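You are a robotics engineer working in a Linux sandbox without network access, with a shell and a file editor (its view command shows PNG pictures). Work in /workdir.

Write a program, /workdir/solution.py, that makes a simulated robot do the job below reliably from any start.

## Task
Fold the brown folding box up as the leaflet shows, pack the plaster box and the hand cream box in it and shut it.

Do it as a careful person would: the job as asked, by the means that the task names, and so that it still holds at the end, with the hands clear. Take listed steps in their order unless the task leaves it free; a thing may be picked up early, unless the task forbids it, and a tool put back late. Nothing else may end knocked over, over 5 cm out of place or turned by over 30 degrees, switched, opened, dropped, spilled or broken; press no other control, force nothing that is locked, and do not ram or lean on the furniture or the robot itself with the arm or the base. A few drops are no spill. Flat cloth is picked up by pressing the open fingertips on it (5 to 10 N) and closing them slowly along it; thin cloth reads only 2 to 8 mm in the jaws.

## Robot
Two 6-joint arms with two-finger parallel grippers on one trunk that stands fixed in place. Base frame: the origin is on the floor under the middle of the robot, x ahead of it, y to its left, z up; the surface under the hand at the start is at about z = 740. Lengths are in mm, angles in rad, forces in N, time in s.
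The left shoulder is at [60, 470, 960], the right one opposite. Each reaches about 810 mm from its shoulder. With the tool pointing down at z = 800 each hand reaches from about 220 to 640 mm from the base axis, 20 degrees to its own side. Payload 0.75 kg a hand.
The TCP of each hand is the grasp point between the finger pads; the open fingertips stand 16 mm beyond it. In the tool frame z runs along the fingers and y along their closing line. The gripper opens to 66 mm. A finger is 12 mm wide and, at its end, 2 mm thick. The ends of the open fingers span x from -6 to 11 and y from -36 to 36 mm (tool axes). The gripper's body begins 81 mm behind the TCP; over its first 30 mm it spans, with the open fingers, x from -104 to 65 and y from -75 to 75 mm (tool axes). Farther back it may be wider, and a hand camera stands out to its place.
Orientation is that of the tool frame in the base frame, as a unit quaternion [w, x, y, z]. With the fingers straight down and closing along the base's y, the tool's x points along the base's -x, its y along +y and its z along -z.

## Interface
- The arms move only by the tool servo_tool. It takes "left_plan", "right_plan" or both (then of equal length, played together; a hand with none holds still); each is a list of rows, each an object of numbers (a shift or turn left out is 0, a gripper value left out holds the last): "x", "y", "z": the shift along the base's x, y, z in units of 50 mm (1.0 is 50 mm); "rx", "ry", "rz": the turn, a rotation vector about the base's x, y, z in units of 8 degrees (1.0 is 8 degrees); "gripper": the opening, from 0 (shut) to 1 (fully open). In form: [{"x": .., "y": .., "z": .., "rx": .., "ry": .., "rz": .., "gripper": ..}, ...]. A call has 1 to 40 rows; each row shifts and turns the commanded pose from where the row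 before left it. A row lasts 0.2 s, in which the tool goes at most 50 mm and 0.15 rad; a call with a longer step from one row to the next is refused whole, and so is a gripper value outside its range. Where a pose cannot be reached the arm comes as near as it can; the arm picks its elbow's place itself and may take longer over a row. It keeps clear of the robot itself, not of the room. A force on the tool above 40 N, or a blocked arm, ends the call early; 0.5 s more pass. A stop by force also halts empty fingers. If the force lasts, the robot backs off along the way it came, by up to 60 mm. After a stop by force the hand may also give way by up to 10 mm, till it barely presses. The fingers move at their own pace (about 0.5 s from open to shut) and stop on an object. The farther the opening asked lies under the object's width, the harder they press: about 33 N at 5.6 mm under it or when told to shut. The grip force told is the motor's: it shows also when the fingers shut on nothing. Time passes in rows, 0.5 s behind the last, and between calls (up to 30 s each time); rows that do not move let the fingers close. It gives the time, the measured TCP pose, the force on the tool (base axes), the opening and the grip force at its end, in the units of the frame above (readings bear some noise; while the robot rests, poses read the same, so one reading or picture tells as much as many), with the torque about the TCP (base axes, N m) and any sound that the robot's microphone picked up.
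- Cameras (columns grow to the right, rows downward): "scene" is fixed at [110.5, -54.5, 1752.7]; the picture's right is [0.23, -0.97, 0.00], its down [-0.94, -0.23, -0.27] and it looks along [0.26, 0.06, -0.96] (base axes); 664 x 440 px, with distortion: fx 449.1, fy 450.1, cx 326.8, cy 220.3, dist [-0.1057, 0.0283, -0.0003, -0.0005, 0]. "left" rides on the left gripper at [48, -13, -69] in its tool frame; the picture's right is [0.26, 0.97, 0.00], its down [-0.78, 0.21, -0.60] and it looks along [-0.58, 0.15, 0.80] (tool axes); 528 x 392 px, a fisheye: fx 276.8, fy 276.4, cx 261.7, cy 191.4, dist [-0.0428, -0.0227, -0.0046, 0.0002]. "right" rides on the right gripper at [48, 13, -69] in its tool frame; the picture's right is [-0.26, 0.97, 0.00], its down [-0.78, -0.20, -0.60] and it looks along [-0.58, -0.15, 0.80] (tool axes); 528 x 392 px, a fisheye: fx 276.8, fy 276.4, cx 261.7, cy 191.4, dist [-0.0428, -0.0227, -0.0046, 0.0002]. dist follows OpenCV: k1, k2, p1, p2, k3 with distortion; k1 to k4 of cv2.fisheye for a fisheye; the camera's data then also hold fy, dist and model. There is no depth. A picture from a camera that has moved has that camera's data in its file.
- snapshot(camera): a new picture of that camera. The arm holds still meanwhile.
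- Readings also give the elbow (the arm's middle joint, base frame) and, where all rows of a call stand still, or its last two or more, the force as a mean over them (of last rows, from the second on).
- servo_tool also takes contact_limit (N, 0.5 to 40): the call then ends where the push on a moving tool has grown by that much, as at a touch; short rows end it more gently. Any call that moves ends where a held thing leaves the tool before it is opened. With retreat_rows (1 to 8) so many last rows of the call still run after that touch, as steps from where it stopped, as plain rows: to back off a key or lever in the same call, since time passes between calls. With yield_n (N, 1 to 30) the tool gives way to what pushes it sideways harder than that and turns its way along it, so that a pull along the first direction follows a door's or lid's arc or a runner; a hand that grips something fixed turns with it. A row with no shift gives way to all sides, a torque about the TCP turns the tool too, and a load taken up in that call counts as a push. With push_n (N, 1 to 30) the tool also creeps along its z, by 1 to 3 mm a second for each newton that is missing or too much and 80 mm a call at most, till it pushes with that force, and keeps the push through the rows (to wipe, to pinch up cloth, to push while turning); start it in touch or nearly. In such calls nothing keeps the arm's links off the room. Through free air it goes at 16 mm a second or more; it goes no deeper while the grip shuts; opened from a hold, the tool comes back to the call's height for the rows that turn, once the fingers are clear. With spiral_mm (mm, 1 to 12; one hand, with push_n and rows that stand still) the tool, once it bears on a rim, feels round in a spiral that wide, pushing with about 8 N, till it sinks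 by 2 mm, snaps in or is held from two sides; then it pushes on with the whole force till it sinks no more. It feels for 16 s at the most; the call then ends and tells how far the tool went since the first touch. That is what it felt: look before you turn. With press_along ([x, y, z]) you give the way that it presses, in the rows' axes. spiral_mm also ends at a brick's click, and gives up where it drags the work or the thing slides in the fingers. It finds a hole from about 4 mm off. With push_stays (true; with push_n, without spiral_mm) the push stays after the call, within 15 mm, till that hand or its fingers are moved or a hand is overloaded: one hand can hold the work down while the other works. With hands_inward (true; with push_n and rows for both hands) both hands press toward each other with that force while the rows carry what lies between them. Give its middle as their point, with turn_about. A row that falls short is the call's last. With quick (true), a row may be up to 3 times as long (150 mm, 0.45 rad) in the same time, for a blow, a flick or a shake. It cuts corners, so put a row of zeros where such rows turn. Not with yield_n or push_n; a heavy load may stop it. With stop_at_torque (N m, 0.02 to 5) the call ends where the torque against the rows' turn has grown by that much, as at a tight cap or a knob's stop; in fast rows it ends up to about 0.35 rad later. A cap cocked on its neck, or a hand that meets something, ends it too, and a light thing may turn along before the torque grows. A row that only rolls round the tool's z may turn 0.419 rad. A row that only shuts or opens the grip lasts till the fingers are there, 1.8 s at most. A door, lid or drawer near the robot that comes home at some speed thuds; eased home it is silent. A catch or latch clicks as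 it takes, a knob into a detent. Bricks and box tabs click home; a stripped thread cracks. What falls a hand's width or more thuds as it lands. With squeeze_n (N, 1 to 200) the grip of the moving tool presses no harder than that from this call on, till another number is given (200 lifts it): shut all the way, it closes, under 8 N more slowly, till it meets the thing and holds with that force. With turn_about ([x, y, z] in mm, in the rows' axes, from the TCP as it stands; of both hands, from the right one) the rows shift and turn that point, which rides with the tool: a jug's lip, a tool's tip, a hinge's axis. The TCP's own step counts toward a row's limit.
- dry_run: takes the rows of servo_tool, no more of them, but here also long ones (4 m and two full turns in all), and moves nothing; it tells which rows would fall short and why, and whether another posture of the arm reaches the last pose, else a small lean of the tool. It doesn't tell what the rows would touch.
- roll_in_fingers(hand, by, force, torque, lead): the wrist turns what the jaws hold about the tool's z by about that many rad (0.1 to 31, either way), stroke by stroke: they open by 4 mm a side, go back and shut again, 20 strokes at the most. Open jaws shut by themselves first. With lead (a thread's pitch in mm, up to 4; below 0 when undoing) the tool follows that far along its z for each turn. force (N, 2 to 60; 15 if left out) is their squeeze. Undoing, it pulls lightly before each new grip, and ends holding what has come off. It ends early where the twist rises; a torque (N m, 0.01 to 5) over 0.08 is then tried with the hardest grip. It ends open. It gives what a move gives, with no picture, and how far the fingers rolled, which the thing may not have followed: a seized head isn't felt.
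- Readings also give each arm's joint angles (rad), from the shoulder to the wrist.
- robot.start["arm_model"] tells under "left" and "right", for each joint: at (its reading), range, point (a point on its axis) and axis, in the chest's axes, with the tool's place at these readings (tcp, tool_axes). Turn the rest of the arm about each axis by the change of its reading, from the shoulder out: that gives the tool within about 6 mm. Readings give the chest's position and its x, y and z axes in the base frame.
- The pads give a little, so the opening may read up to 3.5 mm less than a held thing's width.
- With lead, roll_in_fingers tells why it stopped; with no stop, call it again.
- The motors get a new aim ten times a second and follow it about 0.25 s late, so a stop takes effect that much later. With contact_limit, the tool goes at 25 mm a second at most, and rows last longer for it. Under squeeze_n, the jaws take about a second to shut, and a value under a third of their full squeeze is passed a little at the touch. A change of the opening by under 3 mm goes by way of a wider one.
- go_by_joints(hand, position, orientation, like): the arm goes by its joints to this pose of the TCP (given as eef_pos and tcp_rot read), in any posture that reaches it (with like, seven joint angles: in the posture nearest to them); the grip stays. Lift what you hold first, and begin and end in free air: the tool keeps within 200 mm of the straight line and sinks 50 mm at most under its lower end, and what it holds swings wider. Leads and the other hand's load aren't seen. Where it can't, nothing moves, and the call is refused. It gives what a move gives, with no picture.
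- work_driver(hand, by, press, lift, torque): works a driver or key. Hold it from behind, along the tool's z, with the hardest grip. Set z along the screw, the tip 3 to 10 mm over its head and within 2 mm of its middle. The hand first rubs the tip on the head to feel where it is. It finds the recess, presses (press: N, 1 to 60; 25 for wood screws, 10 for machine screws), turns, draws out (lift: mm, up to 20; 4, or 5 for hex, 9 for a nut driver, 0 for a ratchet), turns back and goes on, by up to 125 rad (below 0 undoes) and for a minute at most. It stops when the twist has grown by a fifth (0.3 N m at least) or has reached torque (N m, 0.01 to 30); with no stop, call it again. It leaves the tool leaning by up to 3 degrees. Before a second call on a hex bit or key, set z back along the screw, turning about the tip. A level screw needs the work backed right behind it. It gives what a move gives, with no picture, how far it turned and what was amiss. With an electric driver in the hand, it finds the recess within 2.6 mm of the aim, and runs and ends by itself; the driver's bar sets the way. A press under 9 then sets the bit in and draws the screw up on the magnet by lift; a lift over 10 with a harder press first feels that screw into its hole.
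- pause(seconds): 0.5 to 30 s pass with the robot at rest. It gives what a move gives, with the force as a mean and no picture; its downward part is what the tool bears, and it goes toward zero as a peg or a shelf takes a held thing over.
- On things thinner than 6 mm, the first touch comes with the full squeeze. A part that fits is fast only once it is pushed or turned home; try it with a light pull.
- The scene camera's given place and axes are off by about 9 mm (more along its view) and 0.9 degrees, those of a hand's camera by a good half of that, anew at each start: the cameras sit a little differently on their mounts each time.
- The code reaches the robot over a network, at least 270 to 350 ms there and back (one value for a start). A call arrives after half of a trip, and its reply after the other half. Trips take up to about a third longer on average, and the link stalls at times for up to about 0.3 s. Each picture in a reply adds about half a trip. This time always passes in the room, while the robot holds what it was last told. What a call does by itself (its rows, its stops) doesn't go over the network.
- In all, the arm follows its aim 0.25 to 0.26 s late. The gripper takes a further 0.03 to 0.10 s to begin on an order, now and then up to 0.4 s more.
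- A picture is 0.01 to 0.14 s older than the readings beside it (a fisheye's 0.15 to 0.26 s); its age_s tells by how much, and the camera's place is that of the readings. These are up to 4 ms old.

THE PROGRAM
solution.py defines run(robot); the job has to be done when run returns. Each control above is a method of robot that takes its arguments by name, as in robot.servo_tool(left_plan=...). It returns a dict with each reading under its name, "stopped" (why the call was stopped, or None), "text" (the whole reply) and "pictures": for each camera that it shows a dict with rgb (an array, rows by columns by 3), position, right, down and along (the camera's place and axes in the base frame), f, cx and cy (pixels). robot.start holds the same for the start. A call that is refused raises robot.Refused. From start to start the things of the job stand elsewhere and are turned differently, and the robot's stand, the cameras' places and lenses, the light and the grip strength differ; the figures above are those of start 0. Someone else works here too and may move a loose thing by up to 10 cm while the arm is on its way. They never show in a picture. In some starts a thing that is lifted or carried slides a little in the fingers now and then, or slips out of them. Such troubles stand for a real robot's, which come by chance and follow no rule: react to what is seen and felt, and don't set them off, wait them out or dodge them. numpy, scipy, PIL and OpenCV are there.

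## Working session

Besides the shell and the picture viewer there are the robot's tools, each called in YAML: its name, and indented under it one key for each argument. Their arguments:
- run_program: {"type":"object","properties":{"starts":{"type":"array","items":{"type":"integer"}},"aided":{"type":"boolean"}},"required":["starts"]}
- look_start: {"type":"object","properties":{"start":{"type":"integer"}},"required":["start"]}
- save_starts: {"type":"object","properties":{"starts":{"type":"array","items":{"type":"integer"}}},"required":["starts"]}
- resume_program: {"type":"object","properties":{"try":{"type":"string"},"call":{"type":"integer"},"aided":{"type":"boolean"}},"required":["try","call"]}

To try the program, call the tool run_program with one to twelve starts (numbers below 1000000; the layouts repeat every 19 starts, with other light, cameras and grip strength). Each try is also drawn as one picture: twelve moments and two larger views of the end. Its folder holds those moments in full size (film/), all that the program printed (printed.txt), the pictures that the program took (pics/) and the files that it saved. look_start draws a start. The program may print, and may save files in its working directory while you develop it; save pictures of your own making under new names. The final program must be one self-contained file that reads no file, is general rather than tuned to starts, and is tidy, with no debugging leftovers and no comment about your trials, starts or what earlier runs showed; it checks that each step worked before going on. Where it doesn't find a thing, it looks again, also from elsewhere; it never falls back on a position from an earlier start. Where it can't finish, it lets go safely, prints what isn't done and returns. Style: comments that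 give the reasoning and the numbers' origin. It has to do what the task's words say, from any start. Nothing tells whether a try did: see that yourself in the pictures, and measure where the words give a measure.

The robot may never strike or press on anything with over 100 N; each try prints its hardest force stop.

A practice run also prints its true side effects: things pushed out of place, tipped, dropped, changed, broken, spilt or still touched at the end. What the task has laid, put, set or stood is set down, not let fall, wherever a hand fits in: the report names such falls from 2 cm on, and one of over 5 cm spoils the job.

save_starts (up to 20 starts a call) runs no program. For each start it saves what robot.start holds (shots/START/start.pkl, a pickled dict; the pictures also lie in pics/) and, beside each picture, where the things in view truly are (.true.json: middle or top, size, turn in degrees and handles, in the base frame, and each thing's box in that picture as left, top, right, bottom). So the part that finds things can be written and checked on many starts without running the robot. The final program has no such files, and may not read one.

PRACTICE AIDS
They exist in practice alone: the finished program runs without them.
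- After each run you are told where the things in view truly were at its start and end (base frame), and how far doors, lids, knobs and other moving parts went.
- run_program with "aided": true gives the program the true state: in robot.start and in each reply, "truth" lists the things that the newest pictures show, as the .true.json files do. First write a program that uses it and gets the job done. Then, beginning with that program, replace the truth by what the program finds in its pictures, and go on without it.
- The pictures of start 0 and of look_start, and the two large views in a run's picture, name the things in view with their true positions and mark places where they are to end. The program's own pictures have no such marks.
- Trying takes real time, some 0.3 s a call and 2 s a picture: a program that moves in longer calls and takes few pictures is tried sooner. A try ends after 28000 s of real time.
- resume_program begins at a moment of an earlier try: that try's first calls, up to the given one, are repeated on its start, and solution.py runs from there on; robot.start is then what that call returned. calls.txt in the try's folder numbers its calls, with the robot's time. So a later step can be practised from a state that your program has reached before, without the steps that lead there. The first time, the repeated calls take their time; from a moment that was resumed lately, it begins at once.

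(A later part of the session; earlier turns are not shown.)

View /workdir/tmp/a.png

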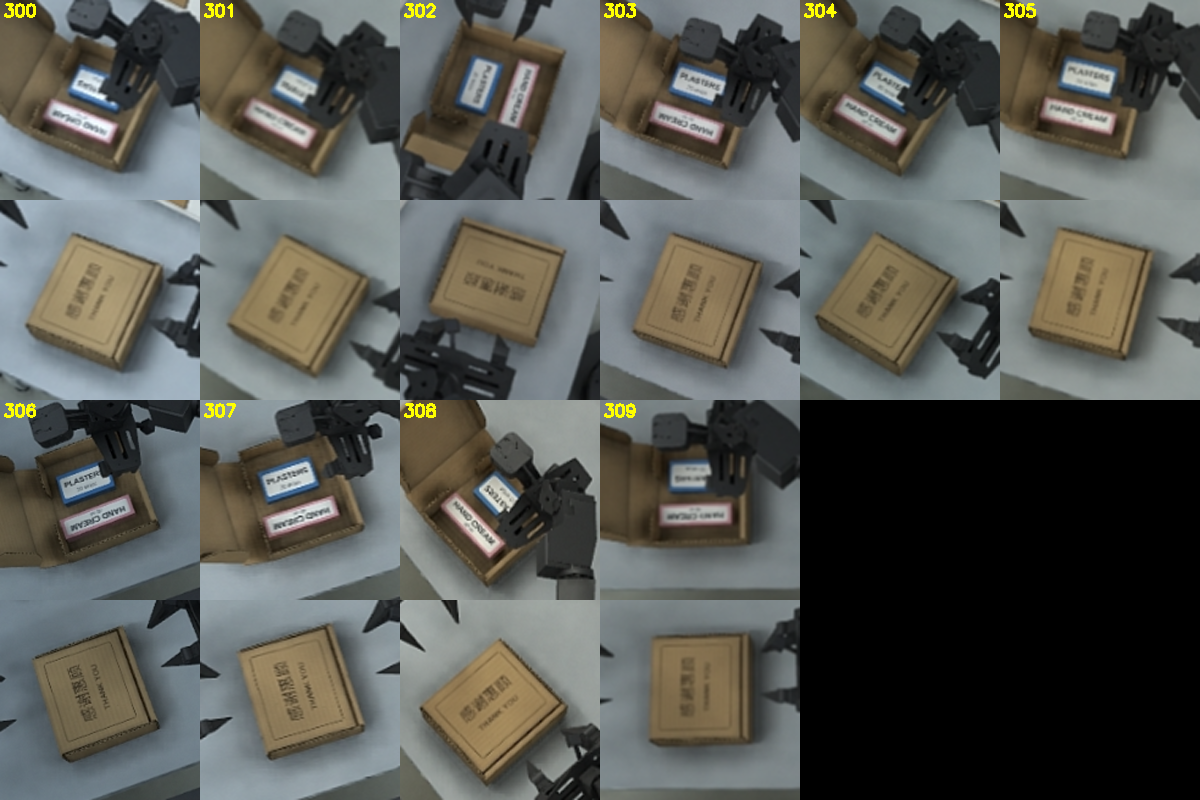

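View /workdir/runs/092_start306/film.png

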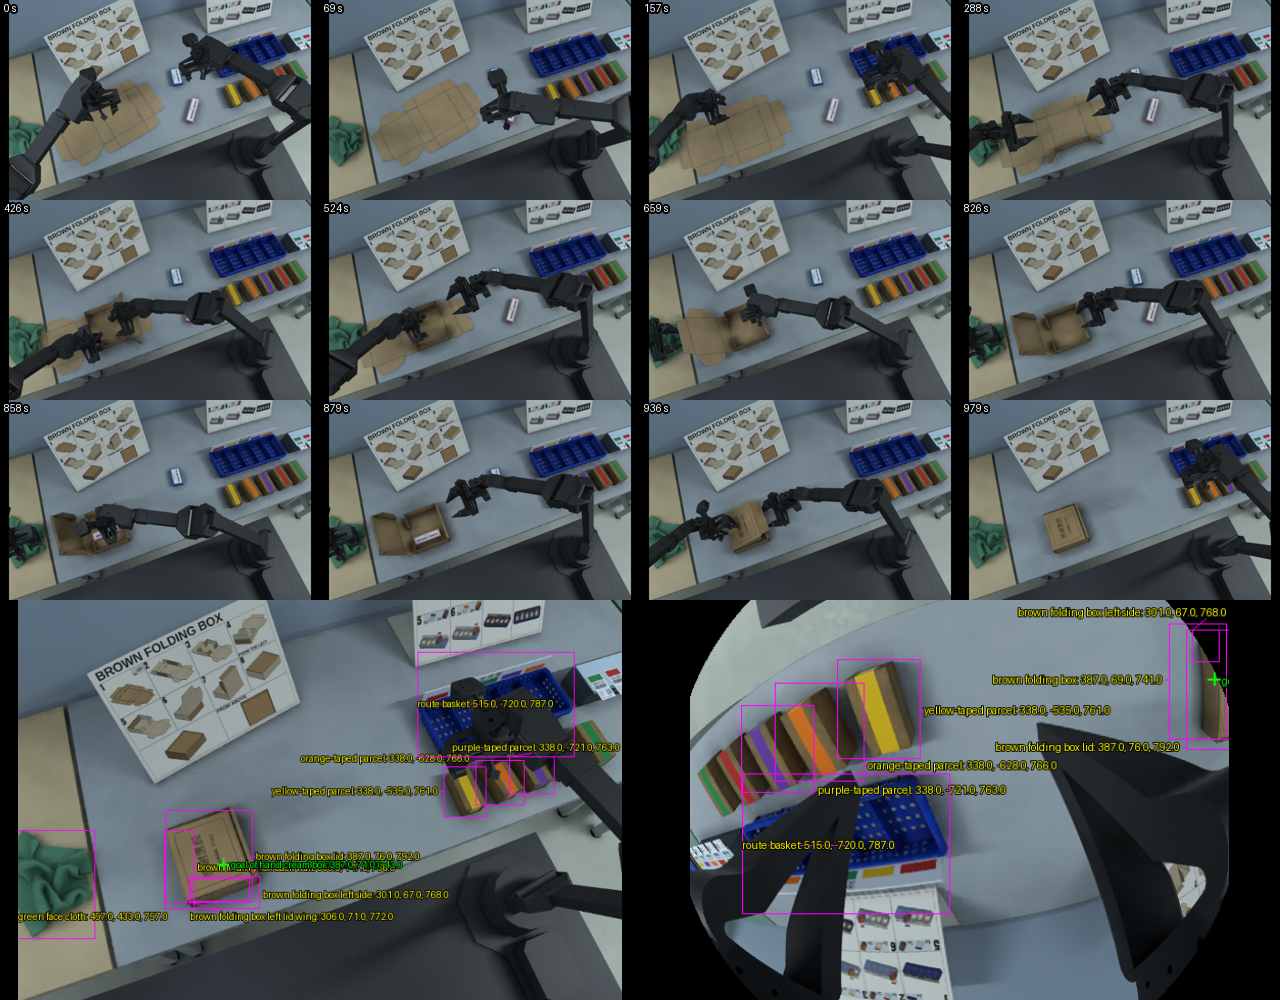

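run_program:
  starts: [310,311,312,313,314,315,316,317,318]

```text
start 310: the program ran to its end; ended at 843 s after 325 calls; force stops 0; side effects: none; picture: runs/093_start310/film.png
truly, at the start (base frame, mm): brown folding box middle [412.0, 75.0, 741.0], turned 28.0 degrees; plaster box middle [567.0, -120.0, 751.0], turned -144.0 degrees; brown folding box inside top [412.0, 77.0, 743.0], turned 28.0 degrees; hand cream box middle [478.0, -262.0, 753.0], turned 107.0 degrees; brown folding box left front ear middle [360.0, -68.0, 741.0], turned to -0.0 degrees (shut 90.0, open 0.0); brown folding box left back ear middle [265.0, 113.0, 741.0], turned to 0.0 degrees (shut 90.0, open 0.0); brown folding box left side middle [312.0, 23.0, 741.0], turned to -0.0 degrees (shut 90.0, open 0.0); brown folding box left lid wing middle [227.0, 209.0, 741.0], turned to 0.0 degrees (shut 90.0, open 0.0); brown folding box back wall middle [364.0, 167.0, 741.0], turned to -0.0 degrees (shut 90.0, open 0.0); brown folding box inner wall middle [488.0, -68.0, 741.0], turned to -0.0 degrees (shut 90.0, open 0.0); brown folding box wall top middle [475.0, -42.0, 741.0], turned to -0.0 degrees (shut 90.0, open 0.0); brown folding box lid middle [319.0, 253.0, 741.0], turned to -0.0 degrees (shut 90.0, open 0.0); brown folding box front wall middle [461.0, -16.0, 741.0], turned to -0.0 degrees (shut 90.0, open 0.0); yellow-taped parcel middle [338.0, -385.0, 761.0], turned -93.0 degrees; brown folding box right back ear middle [465.0, 219.0, 741.0], turned to 0.0 degrees (shut 90.0, open 0.0); brown folding box lid flap middle [275.0, 336.0, 741.0], turned to 0.0 degrees (shut 90.0, open 0.0)
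truly, at the end (base frame, mm): brown folding box middle [383.0, 67.0, 742.0], turned 3.0 degrees; plaster box middle [542.0, -187.0, 751.0], turned -147.0 degrees; brown folding box inside top [383.0, 69.0, 743.0], turned 3.0 degrees; hand cream box middle [478.0, -262.0, 753.0], turned 107.0 degrees; brown folding box lid flap middle [374.0, 247.0, 926.0], turned to -36.3 degrees (shut 90.0, open 0.0); orange-taped parcel middle [338.0, -478.0, 766.0], turned -87.0 degrees; yellow-taped parcel middle [338.0, -385.0, 761.0], turned -93.0 degrees; purple-taped parcel middle [338.0, -571.0, 763.0], turned -91.0 degrees; brown folding box lid middle [376.0, 205.0, 846.0], turned to 26.0 degrees (shut 90.0, open 0.0); brown folding box left lid wing middle [296.0, 183.0, 856.0], turned to 92.8 degrees (shut 90.0, open 0.0); green face cloth middle [458.0, 583.0, 758.0], its own corners [[379.0, 585.0, 745.0], [461.0, 515.0, 743.0], [606.0, 630.0, 743.0], [356.0, 632.0, 743.0]], 39% lying open; brown folding box right lid wing middle [458.0, 191.0, 856.0], turned to 92.6 degrees (shut 90.0, open 0.0); red-taped parcel middle [338.0, -664.0, 765.0], turned -88.0 degrees; route basket middle [515.0, -570.0, 787.0], turned -90.0 degrees; brown folding box back wall middle [379.0, 163.0, 760.0], turned to 44.6 degrees (shut 90.0, open 0.0); brown folding box left back ear middle [323.0, 139.0, 768.0], turned to 87.5 degrees (shut 90.0, open 0.0)
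truly, parts that move: brown folding box left front ear turns from 90 (shut) to 0 (open) degrees: -0 at the start, -76.4 to 149 on the way, 89.6 at the end; brown folding box left back ear turns from 90 (shut) to 0 (open) degrees: 0 at the start, -70.3 to 147.6 on the way, 87.5 at the end; brown folding box left side turns from 90 (shut) to 0 (open) degrees: -0 at the start, -0 to 160.3 on the way, 90.1 at the end; brown folding box left lid wing turns from 90 (shut) to 0 (open) degrees: 0 at the start, -0.2 to 155.9 on the way, 92.8 at the end; brown folding box back wall turns from 90 (shut) to 0 (open) degrees: -0 at the start, -1.8 to 90.5 on the way, 44.6 at the end; brown folding box inner wall turns from 90 (shut) to 0 (open) degrees: -0 at the start, -2.9 to 108.8 on the way, 84.2 at the end; brown folding box wall top turns from 90 (shut) to 0 (open) degrees: -0 at the start, -0.2 to 97.5 on the way, 95 at the end; brown folding box lid turns from 90 (shut) to 0 (open) degrees: -0 at the start, -0.6 to 51.1 on the way, 26 at the end
Trying to fold the far wing in: the left hand cannot reach [454. 135. 994.].
Trying to fold the far wing in: the left hand cannot reach [ 453.  140. 1010.].
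Trying to fold the far wing in: the left hand cannot reach [ 453.  140. 1010.].
Trying to fold the far wing in: the left hand cannot reach [ 453.  140. 1010.].
Not done: fold the far wing in; fold the flap in; pack the hand cream box; pack the plaster box; shut the lid.

start 311: the program ran to its end; ended at 975 s after 384 calls; force stops 0; side effects: none; picture: runs/093_start311/film.png
truly, at the start (base frame, mm): brown folding box middle [423.0, -5.0, 741.0], turned -16.0 degrees; plaster box middle [566.0, -283.0, 751.0], turned -97.0 degrees; brown folding box inside top [424.0, -4.0, 743.0], turned -16.0 degrees; hand cream box middle [392.0, -302.0, 753.0], turned 133.0 degrees; brown folding box left side middle [314.0, 26.0, 741.0], turned to -0.0 degrees (shut 90.0, open 0.0); brown folding box left front ear middle [286.0, -73.0, 741.0], turned to -0.0 degrees (shut 90.0, open 0.0); brown folding box front wall middle [395.0, -105.0, 741.0], turned to -0.0 degrees (shut 90.0, open 0.0); brown folding box left back ear middle [343.0, 124.0, 741.0], turned to 0.0 degrees (shut 90.0, open 0.0); brown folding box back wall middle [452.0, 94.0, 741.0], turned to -0.0 degrees (shut 90.0, open 0.0); brown folding box wall top middle [387.0, -133.0, 741.0], turned to -0.0 degrees (shut 90.0, open 0.0); yellow-taped parcel middle [338.0, -435.0, 761.0], turned -93.0 degrees; brown folding box inner wall middle [379.0, -162.0, 741.0], turned to -0.0 degrees (shut 90.0, open 0.0); brown folding box right side middle [532.0, -36.0, 741.0], turned to -0.0 degrees (shut 90.0, open 0.0); brown folding box right front ear middle [504.0, -135.0, 741.0], turned to -0.0 degrees (shut 90.0, open 0.0); brown folding box right back ear middle [560.0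, 62.0, 741.0], turned to 0.0 degrees (shut 90.0, open 0.0); orange-taped parcel middle [338.0, -528.0, 766.0], turned -87.0 degrees
truly, at the end (base frame, mm): brown folding box middle [399.0, 74.0, 741.0], turned 2.0 degrees; brown folding box inside top [399.0, 76.0, 743.0], turned 2.0 degrees; yellow-taped parcel middle [338.0, -435.0, 761.0], turned -93.0 degrees; orange-taped parcel middle [338.0, -528.0, 766.0], turned -87.0 degrees; green face cloth middle [458.0, 533.0, 758.0], its own corners [[379.0, 535.0, 745.0], [461.0, 465.0, 743.0], [606.0, 580.0, 743.0], [356.0, 582.0, 743.0]], 39% lying open; purple-taped parcel middle [338.0, -621.0, 763.0], turned -91.0 degrees; red-taped parcel middle [338.0, -714.0, 765.0], turned -88.0 degrees; route basket middle [515.0, -620.0, 787.0], turned -90.0 degrees; brown folding box back wall middle [396.0, 151.0, 768.0], turned to 87.7 degrees (shut 90.0, open 0.0); brown folding box lid middle [399.0, 81.0, 792.0], turned to 93.9 degrees (shut 90.0, open 0.0); brown folding box left lid wing middle [318.0, 75.0, 772.0], turned to 92.7 degrees (shut 90.0, open 0.0); brown folding box left side middle [312.0, 70.0, 768.0], turned to 90.1 degrees (shut 90.0, open 0.0); green-taped parcel middle [338.0, -807.0, 768.0], turned -89.0 degrees
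truly, parts that move: brown folding box left side turns from 90 (shut) to 0 (open) degrees: -0 at the start, -0 to 160.5 on the way, 90.1 at the end; brown folding box left front ear turns from 90 (shut) to 0 (open) degrees: -0 at the start, -77.1 to 148.2 on the way, 89.6 at the end; brown folding box front wall turns from 90 (shut) to 0 (open) degrees: -0 at the start, -0.1 to 90.5 on the way, 89.5 at the end; brown folding box left back ear turns from 90 (shut) to 0 (open) degrees: 0 at the start, -72 to 151.1 on the way, 89.5 at the end; brown folding box back wall turns from 90 (shut) to 0 (open) degrees: -0 at the start, -1.7 to 90.5 on the way, 87.7 at the end; brown folding box wall top turns from 90 (shut) to 0 (open) degrees: -0 at the start, -0.3 to 97.5 on the way, 83.3 at the end; brown folding box inner wall turns from 90 (shut) to 0 (open) degrees: -0 at the start, -2.7 to 108.5 on the way, 95.8 at the end; brown folding box right side turns from 90 (shut) to 0 (open) degrees: -0 at the start, -0 to 160.6 on the way, 90.2 at the end
The box is folded, packed and shut.

start 312: the program ran to its end; ended at 1003 s after 415 calls; force stops 0; side effects: none; picture: runs/093_start312/film.png
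truly, at the start (base frame, mm): brown folding box middle [420.0, 134.0, 741.0], turned -33.0 degrees; plaster box middle [509.0, -187.0, 751.0], turned -29.0 degrees; brown folding box inside top [421.0, 136.0, 743.0], turned -33.0 degrees; hand cream box middle [346.0, -103.0, 753.0], turned 2.0 degrees; brown folding box left side middle [325.0, 195.0, 741.0], turned to -0.0 degrees (shut 90.0, open 0.0); brown folding box back wall middle [476.0, 221.0, 741.0], turned to -0.0 degrees (shut 90.0, open 0.0); brown folding box left back ear middle [380.0, 281.0, 741.0], turned to 0.0 degrees (shut 90.0, open 0.0); brown folding box left front ear middle [270.0, 109.0, 741.0], turned to -0.0 degrees (shut 90.0, open 0.0); brown folding box front wall middle [364.0, 47.0, 741.0], turned to -0.0 degrees (shut 90.0, open 0.0); yellow-taped parcel middle [338.0, -335.0, 761.0], turned -93.0 degrees; brown folding box wall top middle [348.0, 22.0, 741.0], turned to -0.0 degrees (shut 90.0, open 0.0); brown folding box inner wall middle [333.0, -3.0, 741.0], turned to -0.0 degrees (shut 90.0, open 0.0); brown folding box right side middle [515.0, 73.0, 741.0], turned to -0.0 degrees (shut 90.0, open 0.0); brown folding box right front ear middle [460.0, -13.0, 741.0], turned to -0.0 degrees (shut 90.0, open 0.0); brown folding box right back ear middle [570.0, 160.0, 741.0], turned to 0.0 degrees (shut 90.0, open 0.0); brown folding box lid middle [528.0, 304.0, 741.0], turned to 0.0 degrees (shut 90.0, open 0.0)
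truly, at the end (base frame, mm): brown folding box middle [379.0, 69.0, 741.0], turned -1.0 degrees; brown folding box inside top [379.0, 70.0, 743.0], turned -1.0 degrees; orange-taped parcel middle [338.0, -428.0, 766.0], turned -87.0 degrees; purple-taped parcel middle [338.0, -521.0, 763.0], turned -91.0 degrees; yellow-taped parcel middle [338.0, -335.0, 761.0], turned -93.0 degrees; red-taped parcel middle [338.0, -614.0, 765.0], turned -88.0 degrees; route basket middle [515.0, -520.0, 787.0], turned -90.0 degrees; green face cloth middle [458.0, 633.0, 758.0], its own corners [[379.0, 636.0, 745.0], [461.0, 565.0, 743.0], [606.0, 680.0, 743.0], [356.0, 682.0, 743.0]], 39% lying open; green-taped parcel middle [338.0, -707.0, 768.0], turned -89.0 degrees; brown folding box back wall middle [380.0, 146.0, 768.0], turned to 87.7 degrees (shut 90.0, open 0.0); brown folding box lid middle [379.0, 76.0, 792.0], turned to 94.1 degrees (shut 90.0, open 0.0); brown folding box left lid wing middle [298.0, 74.0, 772.0], turned to 92.0 degrees (shut 90.0, open 0.0); brown folding box left side middle [293.0, 70.0, 768.0], turned to 90.0 degrees (shut 90.0, open 0.0)
truly, parts that move: brown folding box left side turns from 90 (shut) to 0 (open) degrees: -0 at the start, -0 to 160.7 on the way, 90 at the end; brown folding box back wall turns from 90 (shut) to 0 (open) degrees: -0 at the start, -1.6 to 90.5 on the way, 87.7 at the end; brown folding box left back ear turns from 90 (shut) to 0 (open) degrees: 0 at the start, -71.6 to 150.5 on the way, 89.5 at the end; brown folding box left front ear turns from 90 (shut) to 0 (open) degrees: -0 at the start, -77.6 to 149.3 on the way, 89.6 at the end; brown folding box front wall turns from 90 (shut) to 0 (open) degrees: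 -0 at the start, -0 to 90.5 on the way, 89.5 at the end; brown folding box wall top turns from 90 (shut) to 0 (open) degrees: -0 at the start, -0.2 to 97.5 on the way, 90.3 at the end; brown folding box inner wall turns from 90 (shut) to 0 (open) degrees: -0 at the start, -0.8 to 108.7 on the way, 89 at the end; brown folding box right side turns from 90 (shut) to 0 (open) degrees: -0 at the start, -0 to 160.5 on the way, 90.1 at the end
The box is folded, packed and shut.

start 313: the program ran to its end; ended at 948 s after 379 calls; force stops 0; side effects: none; picture: runs/093_start313/film.png
truly, at the start (base frame, mm): brown folding box middle [422.0, 66.0, 741.0], turned 4.0 degrees; plaster box middle [495.0, -320.0, 751.0], turned -171.0 degrees; brown folding box inside top [422.0, 68.0, 743.0], turned 4.0 degrees; hand cream box middle [576.0, -211.0, 753.0], turned 147.0 degrees; red-taped parcel middle [388.0, -714.0, 765.0], turned -88.0 degrees; green-taped parcel middle [388.0, -807.0, 768.0], turned -89.0 degrees; purple-taped parcel middle [388.0, -621.0, 763.0], turned -91.0 degrees; brown folding box left side middle [309.0, 59.0, 741.0], turned to -0.0 degrees (shut 90.0, open 0.0); brown folding box left back ear middle [302.0, 161.0, 741.0], turned to 0.0 degrees (shut 90.0, open 0.0); brown folding box back wall middle [415.0, 169.0, 741.0], turned to -0.0 degrees (shut 90.0, open 0.0); brown folding box left front ear middle [316.0, -44.0, 741.0], turned to -0.0 degrees (shut 90.0, open 0.0); brown folding box front wall middle [428.0, -37.0, 741.0], turned to -0.0 degrees (shut 90.0, open 0.0); brown folding box wall top middle [430.0, -67.0, 741.0], turned to -0.0 degrees (shut 90.0, open 0.0); orange-taped parcel middle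 [388.0, -528.0, 766.0], turned -87.0 degrees; brown folding box left lid wing middle [307.0, 263.0, 741.0], turned to 0.0 degrees (shut 90.0, open 0.0); brown folding box right side middle [535.0, 73.0, 741.0], turned to -0.0 degrees (shut 90.0, open 0.0)
truly, at the end (base frame, mm): brown folding box middle [389.0, 68.0, 741.0], turned 2.0 degrees; brown folding box inside top [389.0, 70.0, 743.0], turned 2.0 degrees; yellow-taped parcel middle [388.0, -435.0, 761.0], turned -93.0 degrees; orange-taped parcel middle [388.0, -528.0, 766.0], turned -87.0 degrees; purple-taped parcel middle [388.0, -621.0, 763.0], turned -91.0 degrees; green face cloth middle [508.0, 533.0, 758.0], its own corners [[429.0, 535.0, 745.0], [511.0, 465.0, 743.0], [656.0, 580.0, 743.0], [406.0, 582.0, 743.0]], 39% lying open; red-taped parcel middle [388.0, -714.0, 765.0], turned -88.0 degrees; brown folding box back wall middle [386.0, 145.0, 768.0], turned to 87.8 degrees (shut 90.0, open 0.0); route basket middle [565.0, -620.0, 787.0], turned -90.0 degrees; brown folding box lid middle [389.0, 75.0, 791.0], turned to 94.8 degrees (shut 90.0, open 0.0); brown folding box left lid wing middle [307.0, 69.0, 771.0], turned to 92.1 degrees (shut 90.0, open 0.0); brown folding box left side middle [302.0, 64.0, 768.0], turned to 90.1 degrees (shut 90.0, open 0.0); green-taped parcel middle [388.0, -807.0, 768.0], turned -89.0 degrees
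truly, parts that move: brown folding box left side turns from 90 (shut) to 0 (open) degrees: -0 at the start, -0 to 160.7 on the way, 90.1 at the end; brown folding box left back ear turns from 90 (shut) to 0 (open) degrees: 0 at the start, -73 to 150.5 on the way, 89.5 at the end; brown folding box back wall turns from 90 (shut) to 0 (open) degrees: -0 at the start, -1.7 to 90.5 on the way, 87.8 at the end; brown folding box left front ear turns from 90 (shut) to 0 (open) degrees: -0 at the start, -77.8 to 150.7 on the way, 89.6 at the end; brown folding box front wall turns from 90 (shut) to 0 (open) degrees: -0 at the start, -0 to 90.5 on the way, 89.5 at the end; brown folding box wall top turns from 90 (shut) to 0 (open) degrees: -0 at the start, -0 to 97.5 on the way, 94.8 at the end; brown folding box left lid wing turns from 90 (shut) to 0 (open) degrees: 0 at the start, 0 to 155.1 on the way, 92.1 at the end; brown folding box right side turns from 90 (shut) to 0 (open) degrees: -0 at the start, -0 to 160.8 on the way, 90.1 at the end
The box is folded, packed and shut.

start 314: the program ran to its end; ended at 1078 s after 457 calls; force stops 0; side effects: none; picture: runs/093_start314/film.png
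truly, at the start (base frame, mm): brown folding box middle [427.0, 254.0, 741.0], turned -21.0 degrees; plaster box middle [455.0, -29.0, 751.0], turned 104.0 degrees; brown folding box inside top [427.0, 255.0, 743.0], turned -21.0 degrees; hand cream box middle [352.0, -82.0, 753.0], turned 105.0 degrees; brown folding box back wall middle [463.0, 350.0, 741.0], turned to -0.0 degrees (shut 90.0, open 0.0); brown folding box left back ear middle [357.0, 390.0, 741.0], turned to 0.0 degrees (shut 90.0, open 0.0); brown folding box left side middle [321.0, 294.0, 741.0], turned to -0.0 degrees (shut 90.0, open 0.0); brown folding box right back ear middle [569.0, 309.0, 741.0], turned to 0.0 degrees (shut 90.0, open 0.0); brown folding box right side middle [532.0, 213.0, 741.0], turned to -0.0 degrees (shut 90.0, open 0.0); yellow-taped parcel middle [338.0, -235.0, 761.0], turned -93.0 degrees; brown folding box lid middle [498.0, 442.0, 741.0], turned to 0.0 degrees (shut 90.0, open 0.0); brown folding box front wall middle [390.0, 157.0, 741.0], turned to -0.0 degrees (shut 90.0, open 0.0); brown folding box left lid wing middle [404.0, 481.0, 741.0], turned to 0.0 degrees (shut 90.0, open 0.0); brown folding box inner wall middle [369.0, 102.0, 741.0], turned to -0.0 degrees (shut 90.0, open 0.0); brown folding box left front ear middle [284.0, 198.0, 741.0], turned to -0.0 degrees (shut 90.0, open 0.0); brown folding box wall top middle [379.0, 129.0, 741.0], turned to -0.0 degrees (shut 90.0, open 0.0)
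truly, at the end (base frame, mm): brown folding box middle [394.0, 69.0, 741.0], turned 3.0 degrees; brown folding box inside top [393.0, 70.0, 743.0], turned 3.0 degrees; purple-taped parcel middle [338.0, -421.0, 763.0], turned -91.0 degrees; red-taped parcel middle [338.0, -514.0, 765.0], turned -88.0 degrees; orange-taped parcel middle [338.0, -328.0, 766.0], turned -87.0 degrees; green-taped parcel middle [338.0, -607.0, 768.0], turned -89.0 degrees; yellow-taped parcel middle [338.0, -235.0, 761.0], turned -93.0 degrees; route basket middle [518.0, -427.0, 787.0], turned -90.0 degrees; brown folding box back wall middle [390.0, 146.0, 768.0], turned to 87.7 degrees (shut 90.0, open 0.0); green face cloth middle [458.0, 733.0, 758.0], its own corners [[379.0, 736.0, 745.0], [461.0, 665.0, 743.0], [606.0, 780.0, 743.0], [356.0, 782.0, 743.0]], 39% lying open; brown folding box lid middle [393.0, 76.0, 792.0], turned to 94.0 degrees (shut 90.0, open 0.0)
truly, parts that move: brown folding box back wall turns from 90 (shut) to 0 (open) degrees: -0 at the start, -7.7 to 90.5 on the way, 87.7 at the end; brown folding box left back ear turns from 90 (shut) to 0 (open) degrees: 0 at the start, -66 to 147.7 on the way, 89.5 at the end; brown folding box left side turns from 90 (shut) to 0 (open) degrees: -0 at the start, -0 to 159.7 on the way, 89.6 at the end; brown folding box right back ear turns from 90 (shut) to 0 (open) degrees: 0 at the start, -70.5 to 150.1 on the way, 89.5 at the end; brown folding box right side turns from 90 (shut) to 0 (open) degrees: -0 at the start, -0 to 160 on the way, 90.1 at the end; brown folding box lid turns from 90 (shut) to 0 (open) degrees: 0 at the start, -4.2 to 94 on the way, 94 at the end; brown folding box front wall turns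 from 90 (shut) to 0 (open) degrees: -0 at the start, -0 to 90.5 on the way, 89.5 at the end; brown folding box left lid wing turns from 90 (shut) to 0 (open) degrees: 0 at the start, 0 to 156 on the way, 92.5 at the end
Trying to pack the hand cream box: the hand cream box does not lie well in the box.
The box is folded, packed and shut.

start 315: the program ran to its end; ended at 1008 s after 417 calls; force stops 0; side effects: none; picture: runs/093_start315/film.png
truly, at the start (base frame, mm): brown folding box middle [403.0, 169.0, 741.0], turned 10.0 degrees; plaster box middle [488.0, -129.0, 751.0], turned 141.0 degrees; brown folding box inside top [403.0, 171.0, 743.0], turned 10.0 degrees; hand cream box middle [372.0, -137.0, 753.0], turned -65.0 degrees; brown folding box inner wall middle [431.0, 9.0, 741.0], turned to -0.0 degrees (shut 90.0, open 0.0); brown folding box left front ear middle [309.0, 49.0, 741.0], turned to -0.0 degrees (shut 90.0, open 0.0); brown folding box wall top middle [426.0, 38.0, 741.0], turned to -0.0 degrees (shut 90.0, open 0.0); brown folding box front wall middle [421.0, 68.0, 741.0], turned to -0.0 degrees (shut 90.0, open 0.0); brown folding box back wall middle [385.0, 271.0, 741.0], turned to -0.0 degrees (shut 90.0, open 0.0); brown folding box left back ear middle [274.0, 251.0, 741.0], turned to 0.0 degrees (shut 90.0, open 0.0); brown folding box left side middle [292.0, 150.0, 741.0], turned to -0.0 degrees (shut 90.0, open 0.0); brown folding box lid middle [368.0, 368.0, 741.0], turned to 0.0 degrees (shut 90.0, open 0.0); brown folding box left lid wing middle [267.0, 353.0, 741.0], turned to 0.0 degrees (shut 90.0, open 0.0); yellow-taped parcel middle [338.0, -335.0, 761.0], turned -93.0 degrees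; brown folding box right back ear middle [497.0, 290.0, 741.0], turned to 0.0 degrees (shut 90.0, open 0.0); brown folding box right front ear middle [532.0, 88.0, 741.0], turned to -0.0 degrees (shut 90.0, open 0.0)
truly, at the end (base frame, mm): brown folding box middle [380.0, 72.0, 741.0], turned 4.0 degrees; brown folding box inside top [380.0, 74.0, 743.0], turned 4.0 degrees; orange-taped parcel middle [338.0, -428.0, 766.0], turned -87.0 degrees; purple-taped parcel middle [338.0, -521.0, 763.0], turned -91.0 degrees; yellow-taped parcel middle [338.0, -335.0, 761.0], turned -93.0 degrees; red-taped parcel middle [338.0, -614.0, 765.0], turned -88.0 degrees; route basket middle [515.0, -520.0, 787.0], turned -90.0 degrees; green face cloth middle [458.0, 633.0, 758.0], its own corners [[379.0, 635.0, 745.0], [461.0, 565.0, 743.0], [606.0, 680.0, 743.0], [356.0, 682.0, 743.0]], 39% lying open; green-taped parcel middle [338.0, -707.0, 768.0], turned -89.0 degrees; brown folding box back wall middle [375.0, 150.0, 768.0], turned to 87.8 degrees (shut 90.0, open 0.0); brown folding box lid middle [380.0, 80.0, 792.0], turned to 94.4 degrees (shut 90.0, open 0.0); brown folding box left lid wing middle [299.0, 72.0, 771.0], turned to 93.0 degrees (shut 90.0, open 0.0); brown folding box left side middle [294.0, 67.0, 768.0], turned to 89.9 degrees (shut 90.0, open 0.0)
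truly, parts that move: brown folding box inner wall turns from 90 (shut) to 0 (open) degrees: -0 at the start, -2.4 to 108.1 on the way, 89 at the end; brown folding box left front ear turns from 90 (shut) to 0 (open) degrees: -0 at the start, -75.8 to 148.8 on the way, 89.6 at the end; brown folding box wall top turns from 90 (shut) to 0 (open) degrees: -0 at the start, -0.1 to 97.8 on the way, 90.2 at the end; brown folding box front wall turns from 90 (shut) to 0 (open) degrees: -0 at the start, -0 to 90.5 on the way, 89.5 at the end; brown folding box back wall turns from 90 (shut) to 0 (open) degrees: -0 at the start, -1.7 to 90.5 on the way, 87.8 at the end; brown folding box left back ear turns from 90 (shut) to 0 (open) degrees: 0 at the start, -69.7 to 151.8 on the way, 89.5 at the end; brown folding box left side turns from 90 (shut) to 0 (open) degrees: -0 at the start, -0 to 160.1 on the way, 89.9 at the end; brown folding box lid turns from 90 (shut) to 0 (open) degrees: 0 at the start, -0.6 to 94.4 on the way, 94.4 at the end
The box is folded, packed and shut.

start 316: the program ran to its end; ended at 1026 s after 408 calls; force stops 0; side effects: none; picture: runs/093_start316/film.png
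truly, at the start (base frame, mm): brown folding box middle [425.0, 147.0, 741.0], turned 23.0 degrees; plaster box middle [501.0, -161.0, 751.0], turned 13.0 degrees; brown folding box inside top [424.0, 148.0, 743.0], turned 23.0 degrees; hand cream box middle [357.0, -140.0, 753.0], turned 13.0 degrees; brown folding box back wall middle [384.0, 242.0, 741.0], turned to -0.0 degrees (shut 90.0, open 0.0); brown folding box left back ear middle [281.0, 196.0, 741.0], turned to 0.0 degrees (shut 90.0, open 0.0); brown folding box left side middle [321.0, 102.0, 741.0], turned to -0.0 degrees (shut 90.0, open 0.0); brown folding box right back ear middle [488.0, 286.0, 741.0], turned to 0.0 degrees (shut 90.0, open 0.0); brown folding box lid middle [346.0, 332.0, 741.0], turned to 0.0 degrees (shut 90.0, open 0.0); brown folding box right side middle [529.0, 191.0, 741.0], turned to -0.0 degrees (shut 90.0, open 0.0); brown folding box left front ear middle [362.0, 8.0, 741.0], turned to -0.0 degrees (shut 90.0, open 0.0); brown folding box front wall middle [466.0, 52.0, 741.0], turned to -0.0 degrees (shut 90.0, open 0.0); brown folding box left lid wing middle [250.0, 294.0, 741.0], turned to 0.0 degrees (shut 90.0, open 0.0); brown folding box wall top middle [478.0, 24.0, 741.0], turned to -0.0 degrees (shut 90.0, open 0.0); yellow-taped parcel middle [338.0, -335.0, 761.0], turned -93.0 degrees; brown folding box right lid wing middle [438.0, 375.0, 741.0], turned to 0.0 degrees (shut 90.0, open 0.0)
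truly, at the end (base frame, mm): brown folding box middle [386.0, 77.0, 741.0], turned 2.0 degrees; brown folding box inside top [386.0, 79.0, 743.0], turned 2.0 degrees; orange-taped parcel middle [338.0, -428.0, 766.0], turned -87.0 degrees; purple-taped parcel middle [338.0, -521.0, 763.0], turned -91.0 degrees; yellow-taped parcel middle [338.0, -335.0, 761.0], turned -93.0 degrees; red-taped parcel middle [338.0, -614.0, 765.0], turned -88.0 degrees; route basket middle [515.0, -520.0, 787.0], turned -90.0 degrees; green face cloth middle [458.0, 633.0, 758.0], its own corners [[379.0, 635.0, 745.0], [461.0, 565.0, 743.0], [606.0, 680.0, 743.0], [356.0, 682.0, 743.0]], 39% lying open; green-taped parcel middle [338.0, -707.0, 768.0], turned -89.0 degrees; brown folding box back wall middle [383.0, 155.0, 768.0], turned to 87.7 degrees (shut 90.0, open 0.0); brown folding box lid middle [385.0, 85.0, 793.0], turned to 93.2 degrees (shut 90.0, open 0.0); brown folding box left lid wing middle [305.0, 79.0, 773.0], turned to 93.2 degrees (shut 90.0, open 0.0); brown folding box left side middle [299.0, 75.0, 768.0], turned to 90.1 degrees (shut 90.0, open 0.0)
truly, parts that move: brown folding box back wall turns from 90 (shut) to 0 (open) degrees: -0 at the start, -1.7 to 90.5 on the way, 87.7 at the end; brown folding box left back ear turns from 90 (shut) to 0 (open) degrees: 0 at the start, -70 to 151.1 on the way, 89.5 at the end; brown folding box left side turns from 90 (shut) to 0 (open) degrees: -0 at the start, -0 to 160.3 on the way, 90.1 at the end; brown folding box right back ear turns from 90 (shut) to 0 (open) degrees: 0 at the start, -70.2 to 151.7 on the way, 89.5 at the end; brown folding box lid turns from 90 (shut) to 0 (open) degrees: 0 at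 the start, -0.5 to 93.2 on the way, 93.2 at the end; brown folding box right side turns from 90 (shut) to 0 (open) degrees: -0 at the start, -0 to 160 on the way, 90.1 at the end; brown folding box left front ear turns from 90 (shut) to 0 (open) degrees: -0 at the start, -76.3 to 149.4 on the way, 89.6 at the end; brown folding box front wall turns from 90 (shut) to 0 (open) degrees: -0 at the start, -0 to 90.5 on the way, 89.5 at the end
The box is folded, packed and shut.

start 317: the program ran to its end; ended at 1005 s after 412 calls; force stops 0; side effects: none; picture: runs/093_start317/film.png
truly, at the start (base frame, mm): brown folding box middle [463.0, 143.0, 741.0], turned 22.0 degrees; plaster box middle [507.0, -172.0, 751.0], turned -128.0 degrees; brown folding box inside top [462.0, 144.0, 743.0], turned 22.0 degrees; hand cream box middle [383.0, -90.0, 753.0], turned 152.0 degrees; brown folding box left back ear middle [320.0, 196.0, 741.0], turned to 0.0 degrees (shut 90.0, open 0.0); brown folding box back wall middle [425.0, 239.0, 741.0], turned to -0.0 degrees (shut 90.0, open 0.0); brown folding box left side middle [358.0, 101.0, 741.0], turned to -0.0 degrees (shut 90.0, open 0.0); brown folding box left lid wing middle [292.0, 295.0, 741.0], turned to 0.0 degrees (shut 90.0, open 0.0); brown folding box lid middle [388.0, 330.0, 741.0], turned to 0.0 degrees (shut 90.0, open 0.0); brown folding box left front ear middle [396.0, 6.0, 741.0], turned to -0.0 degrees (shut 90.0, open 0.0); brown folding box right back ear middle [530.0, 280.0, 741.0], turned to 0.0 degrees (shut 90.0, open 0.0); brown folding box front wall middle [502.0, 47.0, 741.0], turned to -0.0 degrees (shut 90.0, open 0.0); brown folding box right side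 middle [568.0, 185.0, 741.0], turned to -0.0 degrees (shut 90.0, open 0.0); yellow-taped parcel middle [338.0, -335.0, 761.0], turned -93.0 degrees; brown folding box wall top middle [513.0, 19.0, 741.0], turned to -0.0 degrees (shut 90.0, open 0.0); brown folding box right lid wing middle [482.0, 371.0, 741.0], turned to 0.0 degrees (shut 90.0, open 0.0)
truly, at the end (base frame, mm): brown folding box middle [392.0, 75.0, 741.0], turned 0.0 degrees; brown folding box inside top [392.0, 77.0, 743.0], turned 0.0 degrees; orange-taped parcel middle [338.0, -428.0, 766.0], turned -87.0 degrees; purple-taped parcel middle [338.0, -521.0, 763.0], turned -91.0 degrees; yellow-taped parcel middle [338.0, -335.0, 761.0], turned -93.0 degrees; red-taped parcel middle [338.0, -614.0, 765.0], turned -88.0 degrees; route basket middle [515.0, -520.0, 787.0], turned -90.0 degrees; green face cloth middle [458.0, 633.0, 758.0], its own corners [[379.0, 635.0, 745.0], [461.0, 565.0, 743.0], [606.0, 680.0, 743.0], [356.0, 682.0, 743.0]], 39% lying open; green-taped parcel middle [338.0, -707.0, 768.0], turned -89.0 degrees; brown folding box back wall middle [393.0, 153.0, 768.0], turned to 87.7 degrees (shut 90.0, open 0.0); brown folding box lid middle [392.0, 82.0, 792.0], turned to 94.2 degrees (shut 90.0, open 0.0); brown folding box left lid wing middle [311.0, 80.0, 772.0], turned to 92.2 degrees (shut 90.0, open 0.0); brown folding box left side middle [306.0, 76.0, 768.0], turned to 90.1 degrees (shut 90.0, open 0.0)
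truly, parts that move: brown folding box left back ear turns from 90 (shut) to 0 (open) degrees: 0 at the start, -69.2 to 148.2 on the way, 89.5 at the end; brown folding box back wall turns from 90 (shut) to 0 (open) degrees: -0 at the start, -1.7 to 90.5 on the way, 87.7 at the end; brown folding box left side turns from 90 (shut) to 0 (open) degrees: -0 at the start, -0 to 160.1 on the way, 90.1 at the end; brown folding box left lid wing turns from 90 (shut) to 0 (open) degrees: 0 at the start, -0.9 to 155.5 on the way, 92.2 at the end; brown folding box lid turns from 90 (shut) to 0 (open) degrees: 0 at the start, -0.5 to 94.2 on the way, 94.2 at the end; brown folding box left front ear turns from 90 (shut) to 0 (open) degrees: -0 at the start, -75.6 to 149.8 on the way, 89.6 at the end; brown folding box right back ear turns from 90 (shut) to 0 (open) degrees: 0 at the start, -74.9 to 150 on the way, 89.5 at the end; brown folding box front wall turns from 90 (shut) to 0 (open) degrees: -0 at the start, -0 to 90.5 on the way, 89.5 at the end
The box is folded, packed and shut.

start 318: the program ran to its end; ended at 959 s after 386 calls; force stops 0; side effects: none; picture: runs/093_start318/film.png
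truly, at the start (base frame, mm): brown folding box middle [420.0, 69.0, 741.0], turned -14.0 degrees; plaster box middle [548.0, -192.0, 751.0], turned 93.0 degrees; brown folding box inside top [421.0, 70.0, 743.0], turned -14.0 degrees; hand cream box middle [367.0, -225.0, 753.0], turned -145.0 degrees; brown folding box inner wall middle [381.0, -89.0, 741.0], turned to -0.0 degrees (shut 90.0, open 0.0); yellow-taped parcel middle [388.0, -335.0, 761.0], turned -93.0 degrees; brown folding box wall top middle [388.0, -61.0, 741.0], turned to -0.0 degrees (shut 90.0, open 0.0); brown folding box front wall middle [395.0, -32.0, 741.0], turned to -0.0 degrees (shut 90.0, open 0.0); brown folding box right front ear middle [505.0, -58.0, 741.0], turned to -0.0 degrees (shut 90.0, open 0.0); brown folding box left side middle [310.0, 96.0, 741.0], turned to -0.0 degrees (shut 90.0, open 0.0); brown folding box left front ear middle [286.0, -3.0, 741.0], turned to -0.0 degrees (shut 90.0, open 0.0); brown folding box left back ear middle [336.0, 196.0, 741.0], turned to 0.0 degrees (shut 90.0, open 0.0); orange-taped parcel middle [388.0, -428.0, 766.0], turned -87.0 degrees; brown folding box back wall middle [445.0, 169.0, 741.0], turned to -0.0 degrees (shut 90.0, open 0.0); brown folding box left lid wing middle [371.0, 292.0, 741.0], turned to 0.0 degrees (shut 90.0, open 0.0); brown folding box right side middle [530.0, 41.0, 741.0], turned to -0.0 degrees (shut 90.0, open 0.0)
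truly, at the end (base frame, mm): brown folding box middle [392.0, 69.0, 741.0], turned 0.0 degrees; brown folding box inside top [392.0, 71.0, 743.0], turned 0.0 degrees; orange-taped parcel middle [388.0, -428.0, 766.0], turned -87.0 degrees; purple-taped parcel middle [388.0, -521.0, 763.0], turned -91.0 degrees; yellow-taped parcel middle [388.0, -335.0, 761.0], turned -93.0 degrees; red-taped parcel middle [388.0, -614.0, 765.0], turned -88.0 degrees; green-taped parcel middle [388.0, -707.0, 768.0], turned -89.0 degrees; route basket middle [565.0, -520.0, 787.0], turned -90.0 degrees; green face cloth middle [508.0, 633.0, 758.0], its own corners [[429.0, 636.0, 745.0], [511.0, 565.0, 743.0], [656.0, 680.0, 743.0], [406.0, 682.0, 743.0]], 39% lying open; brown folding box back wall middle [392.0, 147.0, 768.0], turned to 87.7 degrees (shut 90.0, open 0.0); brown folding box lid middle [392.0, 76.0, 792.0], turned to 93.9 degrees (shut 90.0, open 0.0); brown folding box left lid wing middle [311.0, 74.0, 772.0], turned to 92.3 degrees (shut 90.0, open 0.0); brown folding box left side middle [306.0, 69.0, 768.0], turned to 90.2 degrees (shut 90.0, open 0.0)
truly, parts that move: brown folding box inner wall turns from 90 (shut) to 0 (open) degrees: -0 at the start, -2.5 to 108.2 on the way, 92.8 at the end; brown folding box wall top turns from 90 (shut) to 0 (open) degrees: -0 at the start, -0.6 to 97.5 on the way, 86.4 at the end; brown folding box front wall turns from 90 (shut) to 0 (open) degrees: -0 at the start, -0 to 90.5 on the way, 89.5 at the end; brown folding box right front ear turns from 90 (shut) to 0 (open) degrees: -0 at the start, -77.7 to 149.2 on the way, 89.6 at the end; brown folding box left side turns from 90 (shut) to 0 (open) degrees: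 -0 at the start, -0 to 160.6 on the way, 90.2 at the end; brown folding box left front ear turns from 90 (shut) to 0 (open) degrees: -0 at the start, -77.3 to 148.3 on the way, 89.6 at the end; brown folding box left back ear turns from 90 (shut) to 0 (open) degrees: 0 at the start, -70.5 to 152.5 on the way, 89.5 at the end; brown folding box back wall turns from 90 (shut) to 0 (open) degrees: -0 at the start, -1.7 to 90.5 on the way, 87.7 at the end
The box is folded, packed and shut.
```

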